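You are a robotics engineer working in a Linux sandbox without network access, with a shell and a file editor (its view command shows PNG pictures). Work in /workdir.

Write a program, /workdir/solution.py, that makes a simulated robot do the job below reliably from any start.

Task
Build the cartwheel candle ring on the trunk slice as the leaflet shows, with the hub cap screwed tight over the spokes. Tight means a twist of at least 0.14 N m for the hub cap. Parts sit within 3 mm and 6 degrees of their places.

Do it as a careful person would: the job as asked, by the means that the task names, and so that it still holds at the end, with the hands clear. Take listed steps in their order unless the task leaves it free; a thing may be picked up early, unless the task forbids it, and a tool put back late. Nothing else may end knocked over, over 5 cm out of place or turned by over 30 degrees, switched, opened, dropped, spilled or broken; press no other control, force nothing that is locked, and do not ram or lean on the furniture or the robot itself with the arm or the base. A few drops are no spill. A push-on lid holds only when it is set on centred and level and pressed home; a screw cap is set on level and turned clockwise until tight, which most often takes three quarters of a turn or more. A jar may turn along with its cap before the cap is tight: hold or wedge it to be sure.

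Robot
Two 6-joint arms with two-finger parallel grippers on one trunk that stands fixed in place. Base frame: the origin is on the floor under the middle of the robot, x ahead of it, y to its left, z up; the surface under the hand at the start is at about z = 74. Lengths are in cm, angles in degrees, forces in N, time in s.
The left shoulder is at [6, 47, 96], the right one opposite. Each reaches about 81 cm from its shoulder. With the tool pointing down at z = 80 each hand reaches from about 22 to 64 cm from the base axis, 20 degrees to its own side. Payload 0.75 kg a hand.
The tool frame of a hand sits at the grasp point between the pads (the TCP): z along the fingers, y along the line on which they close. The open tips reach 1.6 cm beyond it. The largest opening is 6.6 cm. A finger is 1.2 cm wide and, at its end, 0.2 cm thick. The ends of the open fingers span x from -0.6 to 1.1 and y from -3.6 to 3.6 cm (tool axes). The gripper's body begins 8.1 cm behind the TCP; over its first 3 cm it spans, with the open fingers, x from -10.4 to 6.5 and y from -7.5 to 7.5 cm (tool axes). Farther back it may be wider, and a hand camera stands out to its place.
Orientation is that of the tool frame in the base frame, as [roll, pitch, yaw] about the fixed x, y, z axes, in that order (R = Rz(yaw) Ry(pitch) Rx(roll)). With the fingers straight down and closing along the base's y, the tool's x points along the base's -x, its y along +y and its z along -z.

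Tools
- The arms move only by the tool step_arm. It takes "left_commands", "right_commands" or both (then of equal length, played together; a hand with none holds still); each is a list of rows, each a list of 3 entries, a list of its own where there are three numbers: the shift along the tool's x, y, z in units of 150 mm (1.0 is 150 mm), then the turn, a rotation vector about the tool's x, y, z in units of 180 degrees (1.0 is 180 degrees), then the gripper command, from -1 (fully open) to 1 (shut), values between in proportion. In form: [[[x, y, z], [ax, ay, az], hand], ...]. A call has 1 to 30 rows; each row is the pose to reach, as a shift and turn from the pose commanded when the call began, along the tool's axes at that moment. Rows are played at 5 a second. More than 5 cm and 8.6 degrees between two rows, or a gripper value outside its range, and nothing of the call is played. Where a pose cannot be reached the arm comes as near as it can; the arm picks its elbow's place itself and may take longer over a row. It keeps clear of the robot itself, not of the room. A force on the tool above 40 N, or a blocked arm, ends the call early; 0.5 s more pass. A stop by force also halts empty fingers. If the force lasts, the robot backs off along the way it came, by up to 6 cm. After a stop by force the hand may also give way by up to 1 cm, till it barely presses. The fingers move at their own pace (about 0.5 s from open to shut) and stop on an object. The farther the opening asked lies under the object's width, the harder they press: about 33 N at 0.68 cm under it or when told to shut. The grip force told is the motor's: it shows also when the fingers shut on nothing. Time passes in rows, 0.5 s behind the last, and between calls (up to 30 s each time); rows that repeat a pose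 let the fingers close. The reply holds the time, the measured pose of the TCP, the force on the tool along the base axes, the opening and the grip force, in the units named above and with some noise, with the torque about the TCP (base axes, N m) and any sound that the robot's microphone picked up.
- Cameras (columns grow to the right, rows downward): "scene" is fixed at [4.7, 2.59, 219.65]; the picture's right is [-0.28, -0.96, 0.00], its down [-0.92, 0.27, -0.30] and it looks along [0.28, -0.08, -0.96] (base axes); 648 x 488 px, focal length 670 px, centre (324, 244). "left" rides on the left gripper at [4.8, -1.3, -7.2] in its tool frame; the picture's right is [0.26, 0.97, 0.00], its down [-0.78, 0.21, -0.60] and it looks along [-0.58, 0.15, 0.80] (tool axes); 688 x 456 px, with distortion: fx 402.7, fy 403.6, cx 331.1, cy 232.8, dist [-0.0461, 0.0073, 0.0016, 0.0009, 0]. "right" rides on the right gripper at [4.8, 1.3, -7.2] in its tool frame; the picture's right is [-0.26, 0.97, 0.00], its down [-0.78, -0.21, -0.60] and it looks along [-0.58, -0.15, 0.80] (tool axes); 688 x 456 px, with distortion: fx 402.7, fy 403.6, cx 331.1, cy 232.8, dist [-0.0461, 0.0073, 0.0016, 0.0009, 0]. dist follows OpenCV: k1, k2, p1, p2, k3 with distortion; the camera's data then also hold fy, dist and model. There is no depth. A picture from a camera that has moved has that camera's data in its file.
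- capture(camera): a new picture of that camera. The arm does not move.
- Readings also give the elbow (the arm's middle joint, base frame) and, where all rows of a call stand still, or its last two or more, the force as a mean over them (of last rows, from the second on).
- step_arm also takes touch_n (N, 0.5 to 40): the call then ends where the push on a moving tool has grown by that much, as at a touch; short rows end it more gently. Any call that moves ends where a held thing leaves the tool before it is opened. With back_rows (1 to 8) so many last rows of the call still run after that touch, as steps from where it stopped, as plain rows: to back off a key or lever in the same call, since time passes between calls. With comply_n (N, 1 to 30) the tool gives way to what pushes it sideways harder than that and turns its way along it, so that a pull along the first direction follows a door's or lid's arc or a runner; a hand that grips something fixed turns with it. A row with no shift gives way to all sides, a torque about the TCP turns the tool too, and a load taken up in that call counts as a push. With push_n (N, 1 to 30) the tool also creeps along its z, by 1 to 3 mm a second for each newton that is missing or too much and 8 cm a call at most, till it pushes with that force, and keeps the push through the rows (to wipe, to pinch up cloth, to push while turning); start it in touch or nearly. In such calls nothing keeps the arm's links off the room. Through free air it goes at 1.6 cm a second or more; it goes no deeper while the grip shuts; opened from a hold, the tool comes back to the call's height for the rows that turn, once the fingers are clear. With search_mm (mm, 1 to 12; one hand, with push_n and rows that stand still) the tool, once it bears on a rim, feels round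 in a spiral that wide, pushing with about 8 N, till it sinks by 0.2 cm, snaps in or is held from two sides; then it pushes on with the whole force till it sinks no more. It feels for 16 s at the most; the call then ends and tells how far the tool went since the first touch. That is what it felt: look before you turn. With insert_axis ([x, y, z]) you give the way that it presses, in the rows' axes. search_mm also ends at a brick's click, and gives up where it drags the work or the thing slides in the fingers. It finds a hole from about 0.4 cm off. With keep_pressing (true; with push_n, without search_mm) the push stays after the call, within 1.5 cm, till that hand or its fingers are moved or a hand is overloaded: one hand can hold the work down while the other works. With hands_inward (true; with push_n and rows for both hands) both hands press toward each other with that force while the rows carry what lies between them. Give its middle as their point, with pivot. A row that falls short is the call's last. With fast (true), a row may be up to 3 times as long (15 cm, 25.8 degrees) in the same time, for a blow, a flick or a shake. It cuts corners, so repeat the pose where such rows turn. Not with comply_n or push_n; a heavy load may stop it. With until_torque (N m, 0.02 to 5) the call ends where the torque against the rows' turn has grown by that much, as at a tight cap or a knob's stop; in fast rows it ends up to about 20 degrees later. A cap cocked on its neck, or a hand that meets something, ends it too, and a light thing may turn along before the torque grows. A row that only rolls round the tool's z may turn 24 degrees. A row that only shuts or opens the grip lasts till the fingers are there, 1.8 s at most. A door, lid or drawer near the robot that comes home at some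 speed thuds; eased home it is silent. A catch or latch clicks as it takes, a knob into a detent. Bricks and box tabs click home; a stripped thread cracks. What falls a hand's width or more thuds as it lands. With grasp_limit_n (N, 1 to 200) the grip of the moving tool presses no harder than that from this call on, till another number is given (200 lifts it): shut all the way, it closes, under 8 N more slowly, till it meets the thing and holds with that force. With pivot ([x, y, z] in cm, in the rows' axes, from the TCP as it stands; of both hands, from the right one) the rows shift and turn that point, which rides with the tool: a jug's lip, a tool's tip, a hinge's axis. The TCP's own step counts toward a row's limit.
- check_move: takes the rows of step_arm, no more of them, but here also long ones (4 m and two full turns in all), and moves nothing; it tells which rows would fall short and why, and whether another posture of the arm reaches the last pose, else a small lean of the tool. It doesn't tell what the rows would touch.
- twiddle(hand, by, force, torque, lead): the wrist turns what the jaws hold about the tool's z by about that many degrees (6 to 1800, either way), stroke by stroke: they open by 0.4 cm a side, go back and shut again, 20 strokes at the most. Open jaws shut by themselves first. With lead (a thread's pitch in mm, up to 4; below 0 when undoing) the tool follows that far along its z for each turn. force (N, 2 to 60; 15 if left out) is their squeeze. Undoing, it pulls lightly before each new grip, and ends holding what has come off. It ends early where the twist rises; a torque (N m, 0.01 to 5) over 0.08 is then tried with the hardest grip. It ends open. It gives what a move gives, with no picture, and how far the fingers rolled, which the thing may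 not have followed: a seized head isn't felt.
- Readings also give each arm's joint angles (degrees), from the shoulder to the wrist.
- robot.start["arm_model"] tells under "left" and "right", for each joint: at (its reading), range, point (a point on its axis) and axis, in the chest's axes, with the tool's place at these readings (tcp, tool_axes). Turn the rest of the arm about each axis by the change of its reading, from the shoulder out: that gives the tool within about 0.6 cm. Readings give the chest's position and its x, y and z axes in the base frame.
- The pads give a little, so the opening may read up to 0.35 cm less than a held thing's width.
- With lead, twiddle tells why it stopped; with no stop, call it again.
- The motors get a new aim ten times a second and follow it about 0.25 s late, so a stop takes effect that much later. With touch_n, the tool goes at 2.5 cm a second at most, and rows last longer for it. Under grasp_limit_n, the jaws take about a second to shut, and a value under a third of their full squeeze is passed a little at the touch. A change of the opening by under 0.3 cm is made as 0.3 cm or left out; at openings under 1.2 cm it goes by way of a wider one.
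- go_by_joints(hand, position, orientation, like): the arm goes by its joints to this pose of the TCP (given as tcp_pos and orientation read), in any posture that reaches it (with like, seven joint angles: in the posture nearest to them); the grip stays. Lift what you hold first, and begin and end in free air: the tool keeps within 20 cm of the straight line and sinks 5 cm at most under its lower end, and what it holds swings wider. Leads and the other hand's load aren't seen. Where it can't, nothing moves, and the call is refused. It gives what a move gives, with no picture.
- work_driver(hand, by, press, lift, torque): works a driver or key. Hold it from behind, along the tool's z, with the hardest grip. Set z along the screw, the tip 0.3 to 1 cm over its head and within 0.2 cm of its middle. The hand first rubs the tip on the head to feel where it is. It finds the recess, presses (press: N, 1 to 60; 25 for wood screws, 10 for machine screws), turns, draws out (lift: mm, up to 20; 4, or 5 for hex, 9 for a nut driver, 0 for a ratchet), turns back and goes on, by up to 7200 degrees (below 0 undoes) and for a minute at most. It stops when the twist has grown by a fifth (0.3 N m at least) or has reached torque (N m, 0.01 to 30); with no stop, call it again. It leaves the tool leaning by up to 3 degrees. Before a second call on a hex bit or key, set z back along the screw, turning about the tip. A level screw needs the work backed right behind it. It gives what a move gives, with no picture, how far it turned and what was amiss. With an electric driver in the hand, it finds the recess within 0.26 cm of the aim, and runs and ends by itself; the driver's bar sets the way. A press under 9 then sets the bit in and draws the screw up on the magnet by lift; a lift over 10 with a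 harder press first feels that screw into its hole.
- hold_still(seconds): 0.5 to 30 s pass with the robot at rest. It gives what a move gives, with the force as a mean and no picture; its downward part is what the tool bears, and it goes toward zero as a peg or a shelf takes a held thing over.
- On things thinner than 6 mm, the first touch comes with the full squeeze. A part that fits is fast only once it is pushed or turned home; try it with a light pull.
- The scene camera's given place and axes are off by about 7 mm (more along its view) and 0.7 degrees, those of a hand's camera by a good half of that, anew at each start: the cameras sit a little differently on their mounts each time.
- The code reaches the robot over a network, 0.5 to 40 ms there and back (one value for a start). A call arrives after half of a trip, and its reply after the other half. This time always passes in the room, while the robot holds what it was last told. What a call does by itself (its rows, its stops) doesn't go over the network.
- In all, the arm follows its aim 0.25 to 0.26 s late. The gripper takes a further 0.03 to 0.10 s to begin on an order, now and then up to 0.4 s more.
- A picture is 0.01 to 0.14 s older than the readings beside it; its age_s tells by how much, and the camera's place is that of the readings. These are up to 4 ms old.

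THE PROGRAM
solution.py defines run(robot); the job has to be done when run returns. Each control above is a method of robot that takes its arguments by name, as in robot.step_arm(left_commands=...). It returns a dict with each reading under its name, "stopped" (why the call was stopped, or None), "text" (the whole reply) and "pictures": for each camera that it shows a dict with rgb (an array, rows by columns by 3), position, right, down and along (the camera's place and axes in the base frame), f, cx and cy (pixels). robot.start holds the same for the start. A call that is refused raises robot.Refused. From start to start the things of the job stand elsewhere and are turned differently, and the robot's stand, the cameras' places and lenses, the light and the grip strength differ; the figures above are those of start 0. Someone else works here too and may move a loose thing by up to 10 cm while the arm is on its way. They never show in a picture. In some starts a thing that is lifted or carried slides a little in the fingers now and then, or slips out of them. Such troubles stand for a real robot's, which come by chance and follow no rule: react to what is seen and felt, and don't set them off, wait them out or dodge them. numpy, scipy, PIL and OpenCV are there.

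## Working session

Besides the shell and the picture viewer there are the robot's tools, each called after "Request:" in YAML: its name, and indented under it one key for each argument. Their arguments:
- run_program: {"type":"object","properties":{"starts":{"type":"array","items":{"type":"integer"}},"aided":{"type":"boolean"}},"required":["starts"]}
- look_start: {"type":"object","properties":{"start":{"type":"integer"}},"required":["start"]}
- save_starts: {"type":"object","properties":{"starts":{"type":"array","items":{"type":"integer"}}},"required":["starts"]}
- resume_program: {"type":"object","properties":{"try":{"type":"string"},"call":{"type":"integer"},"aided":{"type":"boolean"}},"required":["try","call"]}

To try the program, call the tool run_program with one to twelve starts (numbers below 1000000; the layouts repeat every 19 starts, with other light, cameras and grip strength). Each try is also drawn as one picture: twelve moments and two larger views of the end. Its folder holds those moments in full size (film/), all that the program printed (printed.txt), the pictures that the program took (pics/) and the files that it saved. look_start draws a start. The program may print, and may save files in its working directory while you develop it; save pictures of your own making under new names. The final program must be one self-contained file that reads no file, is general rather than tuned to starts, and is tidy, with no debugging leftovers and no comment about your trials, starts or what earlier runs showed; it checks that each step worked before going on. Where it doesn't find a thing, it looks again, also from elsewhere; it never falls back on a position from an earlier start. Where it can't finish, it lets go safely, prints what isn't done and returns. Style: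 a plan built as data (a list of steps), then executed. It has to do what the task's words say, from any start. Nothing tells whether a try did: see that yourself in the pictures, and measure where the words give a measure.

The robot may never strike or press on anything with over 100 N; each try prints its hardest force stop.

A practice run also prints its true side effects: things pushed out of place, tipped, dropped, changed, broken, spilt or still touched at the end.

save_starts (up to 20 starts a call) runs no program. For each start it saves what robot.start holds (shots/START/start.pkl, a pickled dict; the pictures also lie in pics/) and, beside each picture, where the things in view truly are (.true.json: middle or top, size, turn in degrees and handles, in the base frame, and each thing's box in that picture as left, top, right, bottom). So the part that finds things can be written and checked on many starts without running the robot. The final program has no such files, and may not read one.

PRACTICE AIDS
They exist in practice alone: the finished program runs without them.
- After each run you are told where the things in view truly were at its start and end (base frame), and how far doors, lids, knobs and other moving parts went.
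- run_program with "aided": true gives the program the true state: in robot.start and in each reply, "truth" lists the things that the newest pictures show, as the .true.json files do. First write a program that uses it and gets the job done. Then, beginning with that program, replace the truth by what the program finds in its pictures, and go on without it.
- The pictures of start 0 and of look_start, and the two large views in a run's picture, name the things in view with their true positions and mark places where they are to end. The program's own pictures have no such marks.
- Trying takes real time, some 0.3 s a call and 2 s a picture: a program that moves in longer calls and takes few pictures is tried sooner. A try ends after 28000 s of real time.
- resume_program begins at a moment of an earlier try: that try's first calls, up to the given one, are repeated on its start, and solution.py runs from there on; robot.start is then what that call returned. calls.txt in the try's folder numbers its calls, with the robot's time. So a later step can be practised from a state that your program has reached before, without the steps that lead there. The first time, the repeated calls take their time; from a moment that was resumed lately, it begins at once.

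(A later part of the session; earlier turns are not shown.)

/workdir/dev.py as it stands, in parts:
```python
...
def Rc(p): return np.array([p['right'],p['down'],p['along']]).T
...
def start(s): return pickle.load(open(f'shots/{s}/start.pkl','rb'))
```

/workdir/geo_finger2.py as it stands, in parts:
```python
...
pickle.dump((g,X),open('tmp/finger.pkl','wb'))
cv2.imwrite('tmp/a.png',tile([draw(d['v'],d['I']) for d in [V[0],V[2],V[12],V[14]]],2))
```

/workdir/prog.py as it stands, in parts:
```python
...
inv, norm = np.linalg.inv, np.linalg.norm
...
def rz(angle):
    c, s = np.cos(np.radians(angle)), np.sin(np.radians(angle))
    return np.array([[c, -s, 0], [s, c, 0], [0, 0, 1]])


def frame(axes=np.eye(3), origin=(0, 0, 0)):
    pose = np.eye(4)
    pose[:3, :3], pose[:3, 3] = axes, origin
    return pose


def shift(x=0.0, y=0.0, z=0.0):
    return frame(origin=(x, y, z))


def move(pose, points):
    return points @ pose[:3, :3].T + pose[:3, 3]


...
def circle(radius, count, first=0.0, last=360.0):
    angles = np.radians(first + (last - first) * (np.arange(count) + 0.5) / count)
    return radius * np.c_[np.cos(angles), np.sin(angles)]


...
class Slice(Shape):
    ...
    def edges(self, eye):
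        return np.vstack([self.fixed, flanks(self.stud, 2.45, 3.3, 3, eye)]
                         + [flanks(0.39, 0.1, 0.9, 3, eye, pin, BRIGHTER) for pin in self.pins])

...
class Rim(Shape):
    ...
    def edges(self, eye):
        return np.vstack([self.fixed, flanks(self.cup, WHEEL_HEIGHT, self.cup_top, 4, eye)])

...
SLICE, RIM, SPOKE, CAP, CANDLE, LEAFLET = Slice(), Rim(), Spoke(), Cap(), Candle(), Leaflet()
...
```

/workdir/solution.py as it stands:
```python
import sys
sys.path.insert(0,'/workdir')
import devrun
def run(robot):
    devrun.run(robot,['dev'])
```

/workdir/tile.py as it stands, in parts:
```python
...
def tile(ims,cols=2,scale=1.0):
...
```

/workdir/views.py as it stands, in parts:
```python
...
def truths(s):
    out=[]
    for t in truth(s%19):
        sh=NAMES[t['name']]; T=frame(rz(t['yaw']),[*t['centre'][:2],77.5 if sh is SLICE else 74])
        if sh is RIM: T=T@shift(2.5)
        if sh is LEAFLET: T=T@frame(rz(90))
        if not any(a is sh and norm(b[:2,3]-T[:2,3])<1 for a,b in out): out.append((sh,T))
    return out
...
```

```bash
cd /workdir && cat src/e_bench.py src/z_run.py; cat build.py hooks.py devrun.py views.py
```

```text
# ---------------------------------------------------------------------------- the bench

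class Thing:
    """A loose part: its shape, its pose, and from how far it was measured."""

    def __init__(self, shape, pose, sight):
        self.shape, self.pose, self.sight = shape, pose, sight


Load = namedtuple('Load', 'shape pose')


class Bench:
    """What is known of the table and the things on it, and the ways to look and move there."""

    def __init__(self, robot):
        self.robot = robot
        self.left, self.right = Arm(robot, 'left'), Arm(robot, 'right')
        self.calibration = Calibration()
        self.active = None
        self.load = None
        self.loose, self.seated, self.fixtures = [], {}, []
        self.green, self.seen = np.zeros((2, *BENCH.shape[:2]))
        self.near_edge, self.right_end = 22.0, -54.0

    @property
    def table(self):
        return self.wheel[2, 3] - SLICE.thickness

    @property
    def wheel(self):
        return self.calibration.wheel()

    def hand(self, arm):
        return self.calibration.hand(arm, arm.joints)

    def obstacles(self, apart=()):
        pieces = [(shape, self.wheel @ pose) for shape, pose in Wheel(self.seated.values()).pieces]
        return pieces + [(thing.shape, thing.pose) for thing in self.loose if thing not in apart] + self.fixtures

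    # Moving

    def room(self, poses, balls, obstacles):
        """The least gap between balls that ride with the tool, at some poses, and anything else."""
        points = np.array([move(pose, balls[:, :3]) for pose in poses])
        x, y, height = points[..., 0], points[..., 1], points[..., 2] - self.table
        gaps = [distance_from(obstacles, points, 8), height + 0.5, y - self.right_end,
                np.maximum(x - self.near_edge + 4, height - 8)]
        return (np.minimum.reduce(gaps) - balls[:, 3]).min()

    def balls(self, arm):
        balls = Fingers(max(arm.width, arm.opening)).balls()
        if self.load:
            points = move(self.load.pose, self.load.shape.edges(np.array([9.0, 0, 9]))[::3, :3])
            balls = np.vstack([balls, np.c_[points, np.full(len(points), 0.3)]])
        return balls

    def use(self, arm):
        """Makes an arm the working one, with the other out of its way."""
        if self.active not in (None, arm):
            self.park(self.active)
        self.active = arm

    def park(self, arm):
        self.travel(arm, arm.inverse(self.parking(arm)))

    @staticmethod
    def parking(arm):
        return frame(downward(0), (37, 42 * arm.outward, 105))

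    def drive(self, arm, route, **options):
        if not arm.go(route, **options):
            raise Failure(f'the {arm.side} arm was stopped: {arm.reply["stopped"]}')

    def travel(self, arm, goal, margin=1.2):
        """Goes to joint angles by the lowest way that is free: straight, or up, over and down."""
        solve, balls, obstacles = self.calibration.solver(arm), self.balls(arm), self.obstacles()
        ends = self.hand(arm), self.calibration.hand(arm, goal)
        lowest = min(end[2, 3] for end in ends)
        for height in lowest + np.array([0, 2, 4, 6, 8, 11, 15, 20, 26]):
            first, last = [solve(shift(z=max(height - end[2, 3], 0)) @ end) for end in ends]
            way = np.linspace(first, last, 3 + int(abs(last - first).max() / 2))
            if self.room([self.calibration.hand(arm, joints) for joints in way], balls, obstacles) > margin:
                break
        else:
            raise Failure(f'no free way for the {arm.side} arm')
        route = [joints for joints, end in ((first, arm.joints), (last, goal)) if abs(joints - end).max() > 0.5]
        self.drive(arm, route + [goal])
        if abs(arm.joints - goal).max() > 3:
            arm.jump(arm.aim_for(goal, goal))

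    def slide(self, arm, goal, pace=1.0, **options):
        """Moves the tool to a pose along a straight line."""
        solve, start = self.calibration.solver(arm), self.hand(arm)
        step = untwist(inv(start) @ goal)
        parts = np.linspace(0, 1, 2 + int(norm(step[:3]) / 2))[1:]
        self.drive(arm, [solve(start @ twist(part * step)) for part in parts], pace=pace, **options)

    def viewpoint(self, arm, target, distance, yaw=None, tilt=10.0, above=0.0):
        """Joint angles at which the camera has a point in clear view, in about the attitude asked."""
        solve, balls, obstacles = self.calibration.solver(arm), self.balls(arm), self.obstacles()
        yaw = bearing(target - arm.shoulder) if yaw is None else yaw
        changes = lattice(np.arange(-180, 180, 15), np.arange(-70, 40, 7), [1, 1.25, 1.55, 1.9])
        costs = abs(changes[:, 0]) / 25 + abs(changes[:, 1]) / 12 + (changes[:, 2] - 1) * 6
        for turn, tip, farther in changes[np.argsort(costs)]:
            axes = downward(yaw + turn, tilt + tip)
            sight = move(inv(arm.fingers), np.array([0, -0.15, 1]) * distance * farther)
            pose = frame(axes, target - axes @ sight)
            if pose[2, 3] > self.table + above and arm.slack(solve(pose)) > 3 and self.room([pose], balls, obstacles) > 2:
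                return solve(pose)
        raise Failure(f'the {arm.side} arm finds no place to look from')

    def look_at(self, arm, target, distance, **attitude):
        self.use(arm)
        self.travel(arm, self.viewpoint(arm, np.array(target, float), distance, **attitude))
        return arm.snap()

    # The slice

    def measure_wheel(self, arm, view):
        """Calibrates on the wheel as a view shows it; tells whether it was there."""
        expected, scope = self.calibration.predict(arm, view.joints)
        others = [(self.load.shape, arm.fingers @ self.load.pose)] if self.load else []
        for extra in (spread(0.15, 0.05, 0.1, 0.5), spread(1.2, 0.1, 0.2, 4)):
            fit = view.fit(Wheel(self.seated.values()), expected, 2 * scope + extra, others)
            if fit.score > 0.35 and fit.support > 15:
                self.calibration.update(arm, view.joints, fit)
                return True
        return False

    def find_wheel(self, arm):
        """Searches for the slice, wherever it lies and however it is turned."""
        known = self.wheel[:2, 3] if self.wheel[0, 3] else (46, 0)
        spots = [known, (44, 14), (44, -14), (60, 0), (50, 30), (50, -30)]
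        for x, y in spots:
            view = self.look_at(arm, (x, y, self.table), 42, tilt=5, above=24)
            for _, place in view.search(SLICE, self.calibration.camera(arm, view.joints), self.wheel[2, 3], 0.5)[:1]:
                view = self.look_at(arm, place[:3, 3], 34, tilt=5, above=18)
                if self.lock_wheel(arm, view):
                    return
        raise Failure('the trunk slice is not to be seen')

    def lock_wheel(self, arm, view):
        camera = self.calibration.camera(arm, view.joints)
        for _, place in view.search(SLICE, camera, self.wheel[2, 3], 0.5)[:1]:
            turns = bearing(self.wheel[:, 0]) + np.arange(-60, 60, 8)
            fit = max((view.fit(Wheel(self.seated.values()), inv(camera) @ place @ frame(rz(turn)),
                                spread(0.8, 1.2, 2.5, 4)) for turn in turns), key=lambda fit: fit.support)
            if fit.score > 0.4:
                self.calibration.unsettle(5, 10, camera @ fit.pose)
                self.calibration.predict(arm, view.joints)
                self.calibration.update(arm, view.joints, fit)
                return True
        return False

    def calibrate(self, arm):
        """Looks at the slice in several attitudes, and measures the fingers against it."""
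        fingers = []
        for turn, tilt, distance in ((0, 0, 32), (55, 10, 26), (25, -20, 24), (-20, 20, 26), (-55, -5, 22), (0, -10, 17)):
            self.use(arm)
            target = self.wheel[:3, 3]
            yaw = bearing(target - arm.shoulder) + turn
            self.travel(arm, self.viewpoint(arm, target, distance, yaw, tilt, above=13))
            view = arm.snap(0)
            fingers.append(view.fit(Fingers(arm.width), inv(arm.mount), spread(0.4, 0.45, 0.35, 0.35)))
            arm.fingers = max(fingers, key=lambda fit: fit.support).pose
            view.mask([move(arm.fingers, hull) for hull in Fingers(arm.width).hulls()], 6)
            if not self.measure_wheel(arm, view):
                self.find_wheel(arm)

    # Loose parts

    def survey(self, arm, spots):
        for x, y in spots:
            view = self.look_at(arm, (x, y, self.table), 36, tilt=12, above=20)
            self.take_stock(arm, view)

    def take_stock(self, arm, view):
        pass


def run(robot):
    bench = Bench(robot)
    for arm in (bench.right, bench.left):
        arm.jump(arm.inverse(bench.parking(arm)))
    bench.find_wheel(bench.left)
    bench.calibrate(bench.left)
    bench.survey(bench.left, [(28, 12), (28, 36), (46, 42), (46, 24), (64, 40), (66, 20)])
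    bench.calibrate(bench.right)
    bench.survey(bench.right, [(28, -8), (27, -30), (30, -54), (46, -56), (44, -38), (46, -20), (64, -18), (66, -36), (64, -54)])
    bench.park(bench.right)
import glob,sys
code=''.join(open(f).read() for f in sorted(glob.glob('/workdir/src/[a-z]_*.py'))).rstrip()+'\n'
open('/workdir/prog.py','w').write(code)
if len(sys.argv)>1 and sys.argv[1]=='final': open('/workdir/solution.py','w').write(code)
elif len(sys.argv)>1:
    open('/workdir/solution.py','w').write("import sys\nsys.path.insert(0,'/workdir')\nimport devrun\ndef run(robot):\n    devrun.run(robot,%r)\n"%(sys.argv[1:],))
import prog, devrun, numpy as np
from prog import *
def wrap_method(cls,name,after=None,before=None):
    f=getattr(cls,name)
    def g(self,*a,**k):
        if before: before(self,*a,**k)
        r=f(self,*a,**k)
        if after: after(self,r,*a,**k)
        return r
    setattr(cls,name,g)
def install(R):
    S=dict(views=[],fits=[],checks={})
    def stock(b,arm,view,*a,**k): S['views'].append(dict(n=R.n,side=arm.side,joints=view.joints,camera=b.calibration.camera(arm,view.joints),fingers=arm.fingers,width=arm.width,table=b.table,wheel=b.wheel))
    wrap_method(Bench,'take_stock',before=stock)
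    def cal(b,r,arm): print('[%d] cal'%R.n,arm.side,b.calibration.state[b.calibration.BLOCKS[arm.side]:][:6],'wheel',b.calibration.state[48:],'fingers',untwist(arm.mount@arm.fingers)[:3],'lag',arm.lag[:,1:3].ravel())
    wrap_method(Bench,'calibrate',after=cal)
    wrap_method(Bench,'find_wheel',before=lambda b,arm:print('[%d] find wheel'%R.n))
    wrap_method(Arm,'jump',before=lambda a,q:R.n>2 and print('[%d] JUMP'%R.n,a.side,a.joints,q))
    return S
"""Dev harness: records replies, traces, checkpoints. Not part of the final program."""
import pickle, time, traceback, copyreg, io, sys, os, json
import numpy as np, cv2
import prog
np.set_printoptions(suppress=True,precision=2,linewidth=170)
SHAPES={k:v for k,v in vars(prog).items() if isinstance(v,prog.Shape)}
class Rec:
    def __init__(s,robot,n0=0): s._r=robot; s.start=robot.start; s.Refused=robot.Refused; s.log=[]; s.n=n0; s.t=0
    def __getattr__(s,name):
        f=getattr(s._r,name)
        def call(**kw):
            s.n+=1
            try: r=f(**kw)
            except s.Refused as e: s.log.append((s.n,name,kw,str(e))); raise
            s.log.append((s.n,name,kw,strip(r))); s.t=r.get('t',s.t)
            if r.get('stopped'): print('   [%d] STOP'%s.n,r['stopped'])
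            if 'sound' in r.get('text','').lower(): print('   [%d]'%s.n,[l for l in r['text'].split('\n') if 'sound' in l.lower()])
            return r
        return call
def strip(r): return {**r,'pictures':{k:{a:b for a,b in p.items() if a!='rgb'} for k,p in r.get('pictures',{}).items()}}
class P(pickle.Pickler):
    def persistent_id(s,o):
        if isinstance(o,(Rec,Replay)): return 'robot'
        for k,v in SHAPES.items():
            if o is v: return k
def dumps(o):
    b=io.BytesIO(); P(b).dump(o); return b.getvalue()
def loads(b,robot=None):
    u=pickle.Unpickler(io.BytesIO(b)); u.persistent_load=lambda k:robot if k=='robot' else SHAPES[k]; return u.load()
_maps={}
def picfile(folder,n):
    if folder not in _maps:
        import glob
        caps=[e[0] for e in pickle.load(open(folder+'/log.pkl','rb'))['log'] if e[1]=='capture']
        fs=sorted(glob.glob(folder+'/pics/*.png'),key=lambda f:int(os.path.basename(f).split('_')[0])); _maps[folder]=dict(zip(caps[::-1],fs[::-1]))
    return _maps[folder][n]
def picture(folder,n,cam,meta): return {**meta,'rgb':cv2.imread(picfile(folder,n))[:,:,::-1].copy()}
class Replay:
    class Refused(Exception): pass
    def __init__(s,folder,n0=None):
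        d=pickle.load(open(folder+'/log.pkl','rb')); s.folder=folder; s.start=d['start']; s.log=[e for e in d['log'] if n0 is None or e[0]>n0]; s.k=0; s.n=0; s.t=0
    def __getattr__(s,name):
        def call(**kw):
            if s.k>=len(s.log): raise SystemExit('log ends')
            n,nm,k0,r=s.log[s.k]; s.k+=1; s.n=n
            if nm!=name: raise SystemExit('diverged at %d: %s/%s'%(n,nm,name))
            if isinstance(r,str): raise s.Refused(r)
            s.t=r.get('t',s.t)
            return {**r,'pictures':{c:picture(s.folder,n,c,m) for c,m in r['pictures'].items()}}
        return call
def run(robot,args):
    import hooks
    n0=int(args[2]) if args[0]=='resume' else 0
    R=Rec(robot,n0); S=hooks.install(R); t0=time.time(); c0=time.process_time()
    try:
        if args[0]=='resume': hooks.resume(R,args[1],n0,args[3:])
        else: prog.run(R)
    except Exception: traceback.print_exc(file=sys.stdout)
    finally:
        pickle.dump(dict(start=strip(robot.start),log=R.log,**S),open('log.pkl','wb'))
        print('calls %d pics %d simt %.0f real %.0f cpu %.0f'%(R.n,sum(e[1]=='capture' for e in R.log),R.t,time.time()-t0,time.process_time()-c0))
import glob,re,sys
from dev import *
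import prog, devrun
from prog import *
NAMES={'rim piece':RIM,'wheel spoke':SPOKE,'hub cap':CAP,'red candle':CANDLE,'trunk slice':SLICE,'leaflet':LEAFLET}
def truths(s):
    out=[]
    for t in truth(s%19):
        sh=NAMES[t['name']]; T=frame(rz(t['yaw']),[*t['centre'][:2],77.5 if sh is SLICE else 74])
        if sh is RIM: T=T@shift(2.5)
        if sh is LEAFLET: T=T@frame(rz(90))
        if not any(a is sh and norm(b[:2,3]-T[:2,3])<1 for a,b in out): out.append((sh,T))
    return out
def load(pattern):
    for f in sorted(glob.glob(pattern)):
        s=int(re.search(r'start(\d+)',f).group(1)); d=pickle.load(open(f+'/log.pkl','rb')); L={e[0]:e for e in d['log']}
        for w in d['views']:
            v=View(devrun.picture(f,w['n'],w['side'],L[w['n']][3]['pictures'][w['side']]),w['joints']); v.mask([move(w['fingers'],h) for h in Fingers(w['width']).hulls()],6)
            yield f,s,w,v
def show(v): return np.ascontiguousarray((255*(np.clip(v.image[:,:,::-1],0,255)/255.)**.7).astype(np.uint8))
```

```bash
cd /workdir && cat dev.py tile.py; ls runs start0/pics shots/0 shots/0/pics
```

```text
import numpy as np, pickle, json, cv2
from scipy.spatial.transform import Rotation as Rot
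from tile import tile
np.set_printoptions(suppress=True,precision=3,linewidth=160)
def K(p): return np.array([[p['f'],0,p['cx']],[0,p.get('fy',p['f']),p['cy']],[0,0,1.]])
def D(p): return np.array(p.get('dist',np.zeros(5)),float)
def Rc(p): return np.array([p['right'],p['down'],p['along']]).T
def ray(p,uv):
    n=cv2.undistortPoints(np.array(uv,float).reshape(-1,1,2),K(p),D(p)).reshape(-1,2)
    return np.c_[n,np.ones(len(n))]@Rc(p).T
def onz(p,uv,z):
    d=ray(p,uv); o=np.array(p['position']); return o+d*((z-o[2])/d[:,2])[:,None]
def truth(s):
    T={}
    for c in ['scene','left','right']:
        for t in json.load(open(f'shots/{s}/pics/000_{c}.true.json'))['things']:
            T[(t['name'],tuple(t['centre']))]=t
    return list(T.values())
def start(s): return pickle.load(open(f'shots/{s}/start.pkl','rb'))
import sys, cv2, numpy as np
def tile(ims,cols=2,scale=1.0):
    ims=[cv2.resize(i,None,fx=scale,fy=scale,interpolation=cv2.INTER_AREA if scale<1 else cv2.INTER_CUBIC) if scale!=1 else i for i in ims]
    h=max(i.shape[0] for i in ims); w=max(i.shape[1] for i in ims)
    rows=(len(ims)+cols-1)//cols
    out=np.zeros((rows*h,cols*w,3),np.uint8)
    for k,i in enumerate(ims):
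        if i.ndim==2: i=np.dstack([i]*3)
        out[k//cols*h:k//cols*h+i.shape[0],k%cols*w:k%cols*w+i.shape[1]]=i
    return out
if __name__=='__main__':
    out,cols,scale=sys.argv[1],int(sys.argv[2]),float(sys.argv[3])
    ims=[]
    for f in sys.argv[4:]:
        i=cv2.imread(f); cv2.putText(i,f.split('/')[-1][:-4],(5,20),0,0.6,(0,255,255),2); ims.append(i)
    cv2.imwrite(out,tile(ims,cols,scale))
runs:
002_start0
003_start0
004_start0
004_start2
004_start7
005_start0
006_start0
007_start0
008_start17
009_start17
010_start104
010_start143
010_start186
010_start22
010_start225
010_start64

shots/0:
pics
start.pkl

shots/0/pics:
000_left.json
000_left.png
000_left.true.json
000_right.json
000_right.png
000_right.true.json
000_scene.json
000_scene.png
000_scene.true.json

start0/pics:
000_left.json
000_left.png
000_right.json
000_right.png
000_scene.json
000_scene.png
```

View /workdir/start0/pics/000_scene.png

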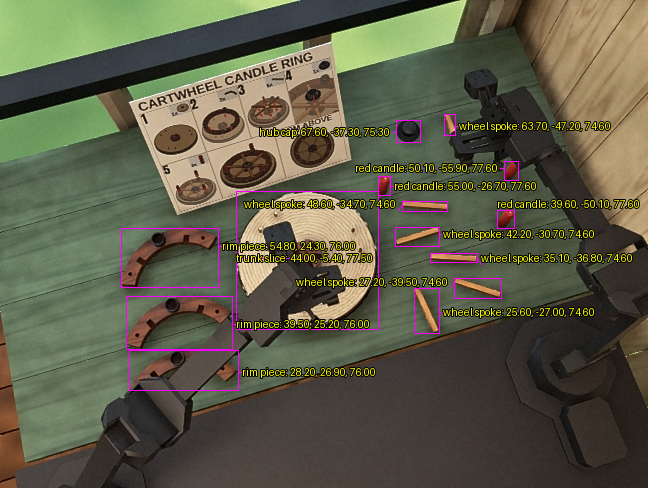

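```bash
cd /workdir && cat > layouts.py <<'E'
from views import *
def draw(things,label,extra=()):
    S=3.2; im=np.full((int(75*S),int(135*S),3),255,np.uint8)
    def P(p): return np.c_[(60-np.array(p)[...,1].ravel())*S,(92-np.array(p)[...,0].ravel())*S].astype(np.int32)
    for y in (47,-47):
        c=P([6,y])[0]
        for r in (59,70): cv2.circle(im,tuple(map(int,c)),int(r*S),(220,220,220),1)
    for sh,T in things:
        if sh is LEAFLET: pts=move(T,np.array([[-9.65,-21,0],[-9.65,21,0],[9.65,21,0],[9.65,-21,0]])); cv2.polylines(im,[P(pts)],True,(0,0,0),1); continue
        col={'rim piece':(30,30,140),'spoke':(0,140,255),'hub cap':(60,60,60),'candle':(0,0,255),'trunk slice':(120,170,190)}[sh.name]
        for p in P(move(T,sh.edges(np.array([0,0,90.]))[:,:3])): cv2.circle(im,tuple(map(int,p)),0,col,1)
    cv2.putText(im,label,(4,16),0,.55,(0,0,0),1); cv2.rectangle(im,(0,0),im.shape[1::-1],(0,0,0),1)
    return im
if __name__=='__main__':
    cv2.imwrite('tmp/layouts.png',tile([draw(truths(s),str(s)) for s in range(19)],4))
E
python3 build.py && python3 layouts.py
```

```text
(no output)
```

View /workdir/tmp/layouts.png

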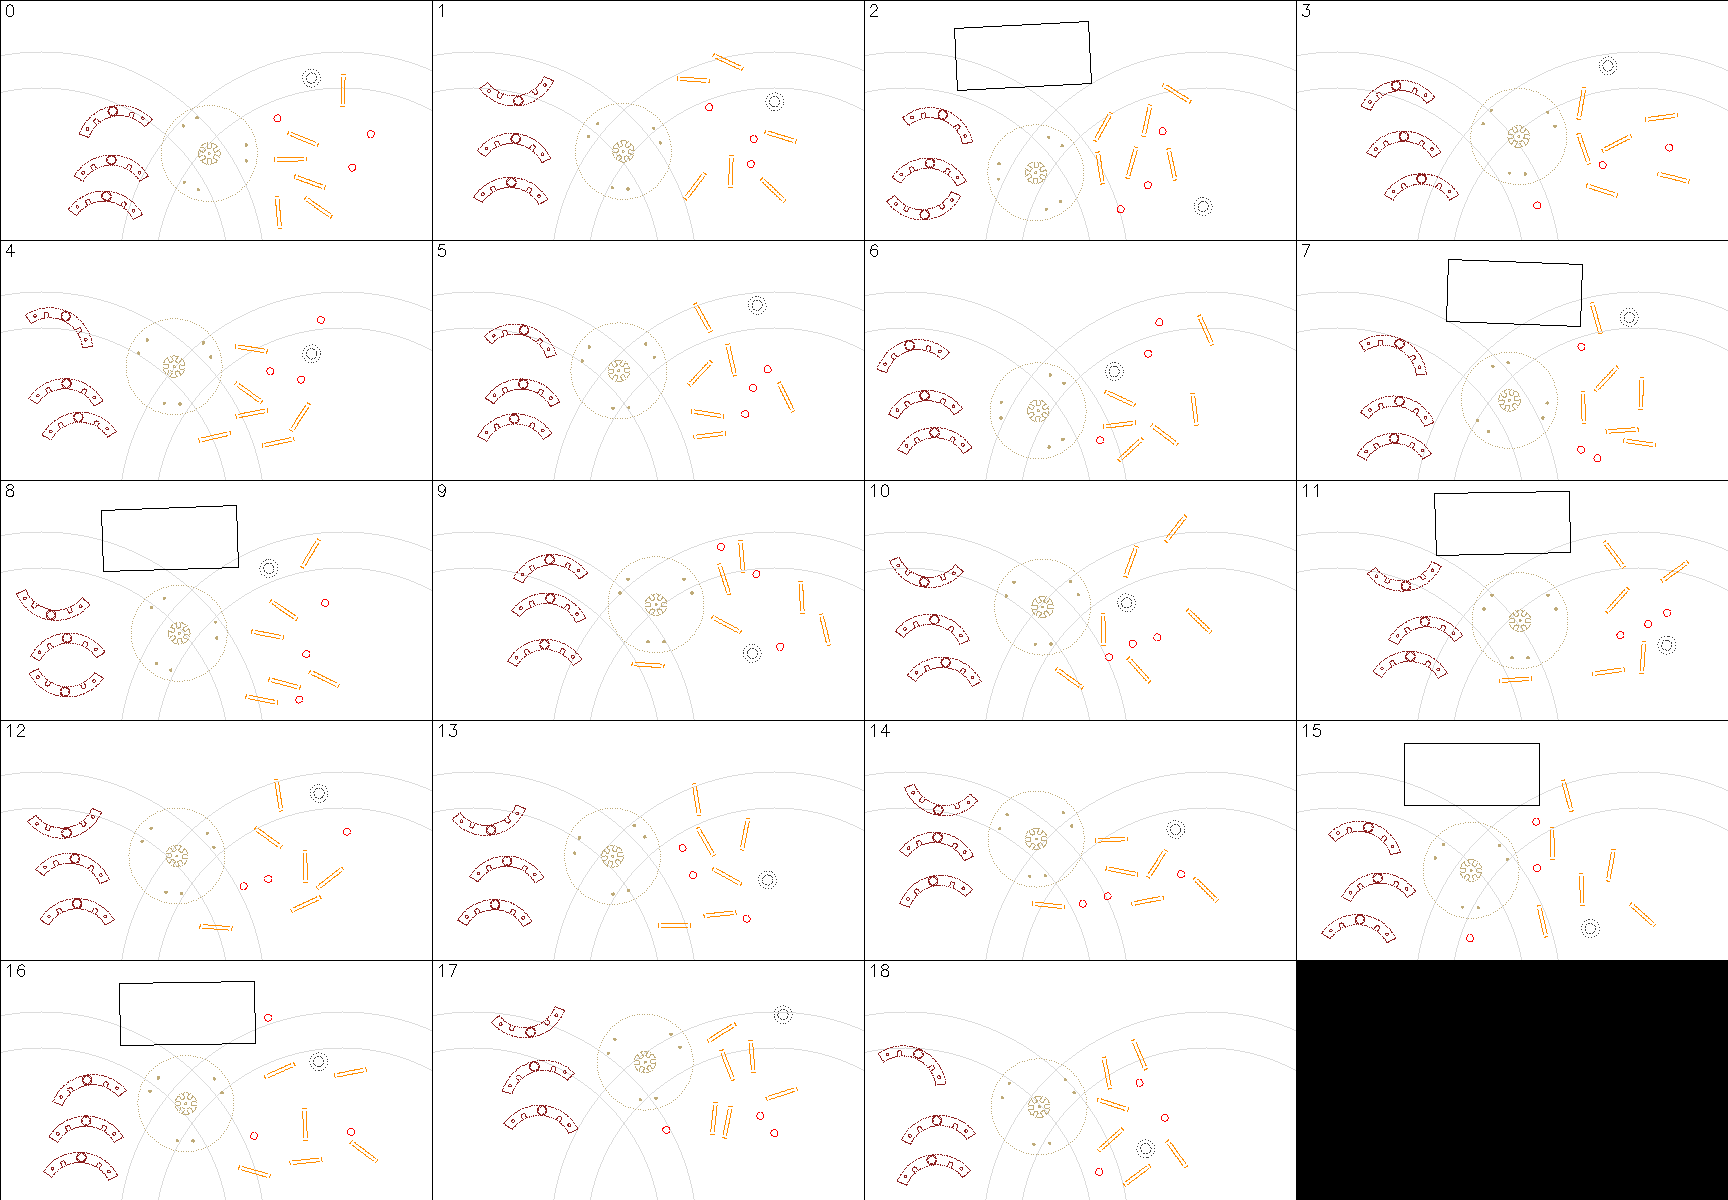

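```bash
cd /workdir && ls runs/010_start22 runs/010_start22/film | head -40; python3 - <<'E'
from views import *
for s in range(19):
    T=truths(s); W=[t for sh,t in T if sh is SLICE][0]
    dl=norm(W[:2,3]-[6,47]); dr=norm(W[:2,3]-[6,-47])
    seats=[(W@frame(rz(90+120*k))@shift(11.9))[:2,3] for k in range(3)]
    lo=min(move(t,sh.edges(np.array([0,0,90.]))[:,:3])[:,0].min() for sh,t in T if sh not in(LEAFLET,))
    print(s,W[:2,3].round(0),'dL %.0f dR %.0f'%(dl,dr),'seats L',np.sort([norm(p-[6,47]) for p in seats]).round(0),'R',np.sort([norm(p-[6,-47]) for p in seats]).round(0),'minx %.0f'%lo)
E
```

```text
runs/010_start22:
calls.txt
film
film.png
log.pkl
pics
printed.txt
solution.py

runs/010_start22/film:
00_0s.png
01_6s.png
02_12s.png
03_18s.png
04_23s.png
05_30s.png
06_42s.png
07_50s.png
08_58s.png
09_65s.png
10_71s.png
11_73s.png
0 [44. -5.] dL 65 dR 56 seats L [55. 65. 76.] R [45. 60. 66.] minx 21
1 [45.  0.] dL 61 dR 61 seats L [49. 65. 70.] R [49. 67. 68.] minx 28
2 [38.  6.] dL 52 dR 62 seats L [41. 55. 61.] R [52. 64. 73.] minx 23
3 [ 49. -10.] dL 71 dR 57 seats L [60. 76. 79.] R [46. 61. 66.] minx 27
4 [52.  6.] dL 62 dR 70 seats L [51. 65. 72.] R [58. 75. 78.] minx 27
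5 [51.  2.] dL 64 dR 66 seats L [52. 69. 72.] R [55. 70. 75.] minx 29
6 [39.  6.] dL 53 dR 62 seats L [42. 56. 62.] R [52. 63. 73.] minx 23
7 [42. -7.] dL 65 dR 54 seats L [58. 62. 76.] R [45. 54. 65.] minx 23
8 [44.  4.] dL 57 dR 64 seats L [48. 57. 69.] R [52. 67. 73.] minx 22
9 [ 53. -10.] dL 74 dR 60 seats L [62. 79. 82.] R [49. 63. 70.] minx 33
10 [52.  4.] dL 63 dR 69 seats L [52. 67. 72.] R [58. 73. 78.] minx 27
11 [ 48. -10.] dL 71 dR 56 seats L [59. 76. 78.] R [45. 59. 65.] minx 29
12 [50.  5.] dL 61 dR 68 seats L [50. 64. 70.] R [56. 73. 75.] minx 26
13 [49.  4.] dL 61 dR 67 seats L [49. 68. 68.] R [56. 69. 77.] minx 27
14 [55.  6.] dL 64 dR 72 seats L [52. 67. 73.] R [61. 76. 81.] minx 33
15 [45.  5.] dL 57 dR 65 seats L [46. 61. 66.] R [53. 71. 73.] minx 22
16 [47.  2.] dL 61 dR 64 seats L [50. 65. 70.] R [52. 69. 72.] minx 23
17 [60. -7.] dL 76 dR 68 seats L [64. 81. 84.] R [57. 69. 78.] minx 36
18 [46.  5.] dL 58 dR 66 seats L [46. 63. 66.] R [54. 71. 74.] minx 21
```

View /workdir/runs/010_start22/film.png

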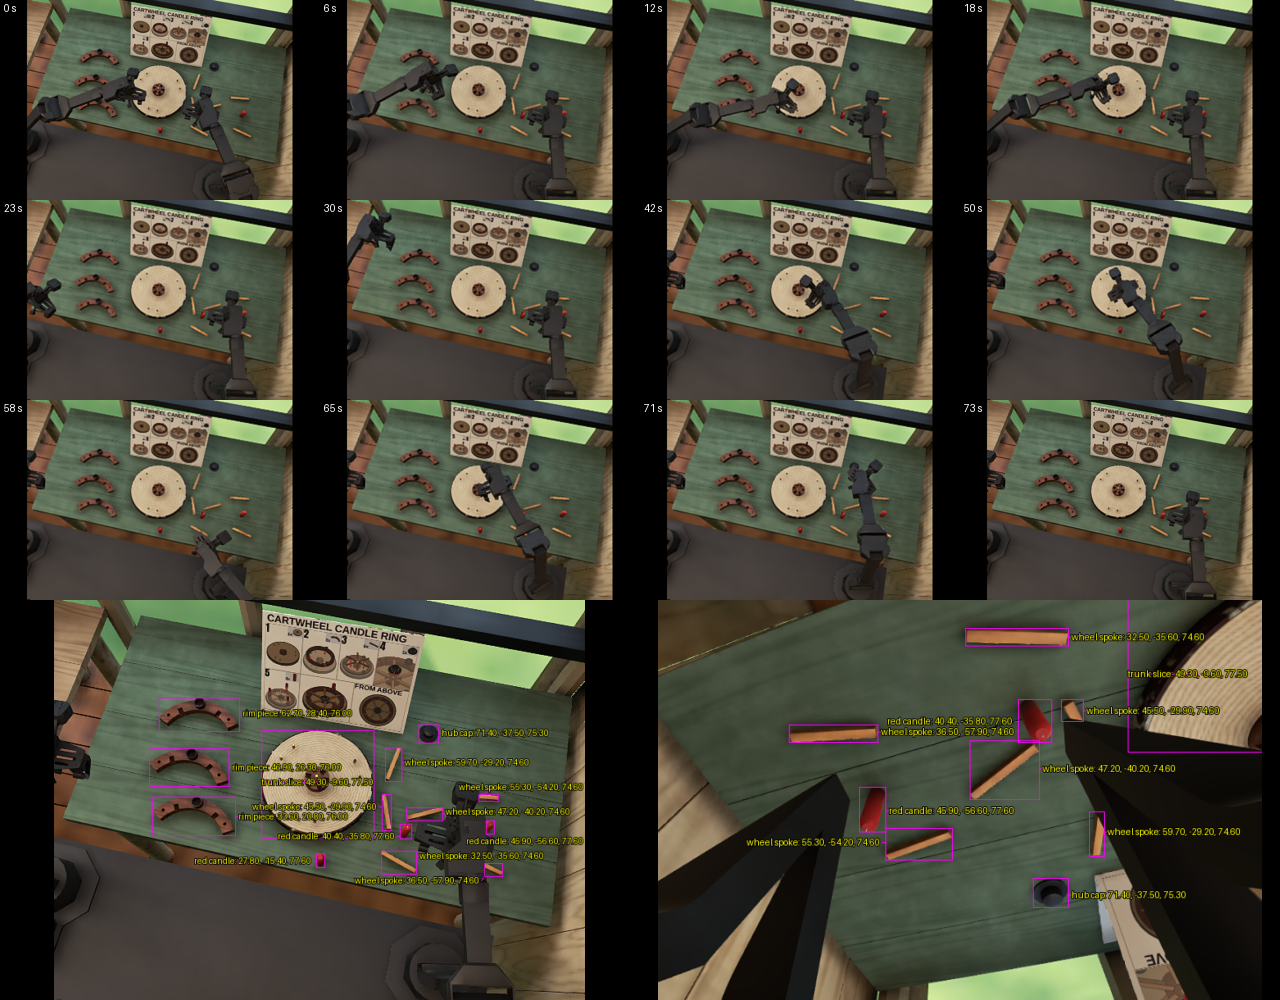

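```bash
cd /workdir && python3 - <<'E'
from views import *
ims=[]
for s in (0,8,15,17,9,18):
    p=start(s)['pictures']['scene']
    xs=np.arange(45,-10,-0.2); ys=np.arange(75,-85,-0.2)
    G=np.stack(np.meshgrid(xs,ys,indexing='ij'),-1); G=np.dstack([G,np.full(G.shape[:2],83.3)])
    c=(G-p['position'])@Rc(p); uv=(c[...,:2]/c[...,2:]*p['f']+[p['cx'],p['cy']]).astype(np.float32)
    im=cv2.remap(np.asarray(p['rgb'])[:,:,::-1].copy(),uv,None,1); im=(255*(im/255.)**.6).astype(np.uint8)
    for x in (10,15,20,25): 
        r=int((45-x)/.2); im[r,::8]=(0,255,255); cv2.putText(im,str(x),(2,r),0,.4,(0,255,255),1)
    for y in (47,-47): cv2.circle(im,(int((75-y)/.2),int(39/.2)),3,(0,0,255),-1)
    ims.append(im)
cv2.imwrite('tmp/a.png',tile(ims,2))
E
```

```text
(no output)
```

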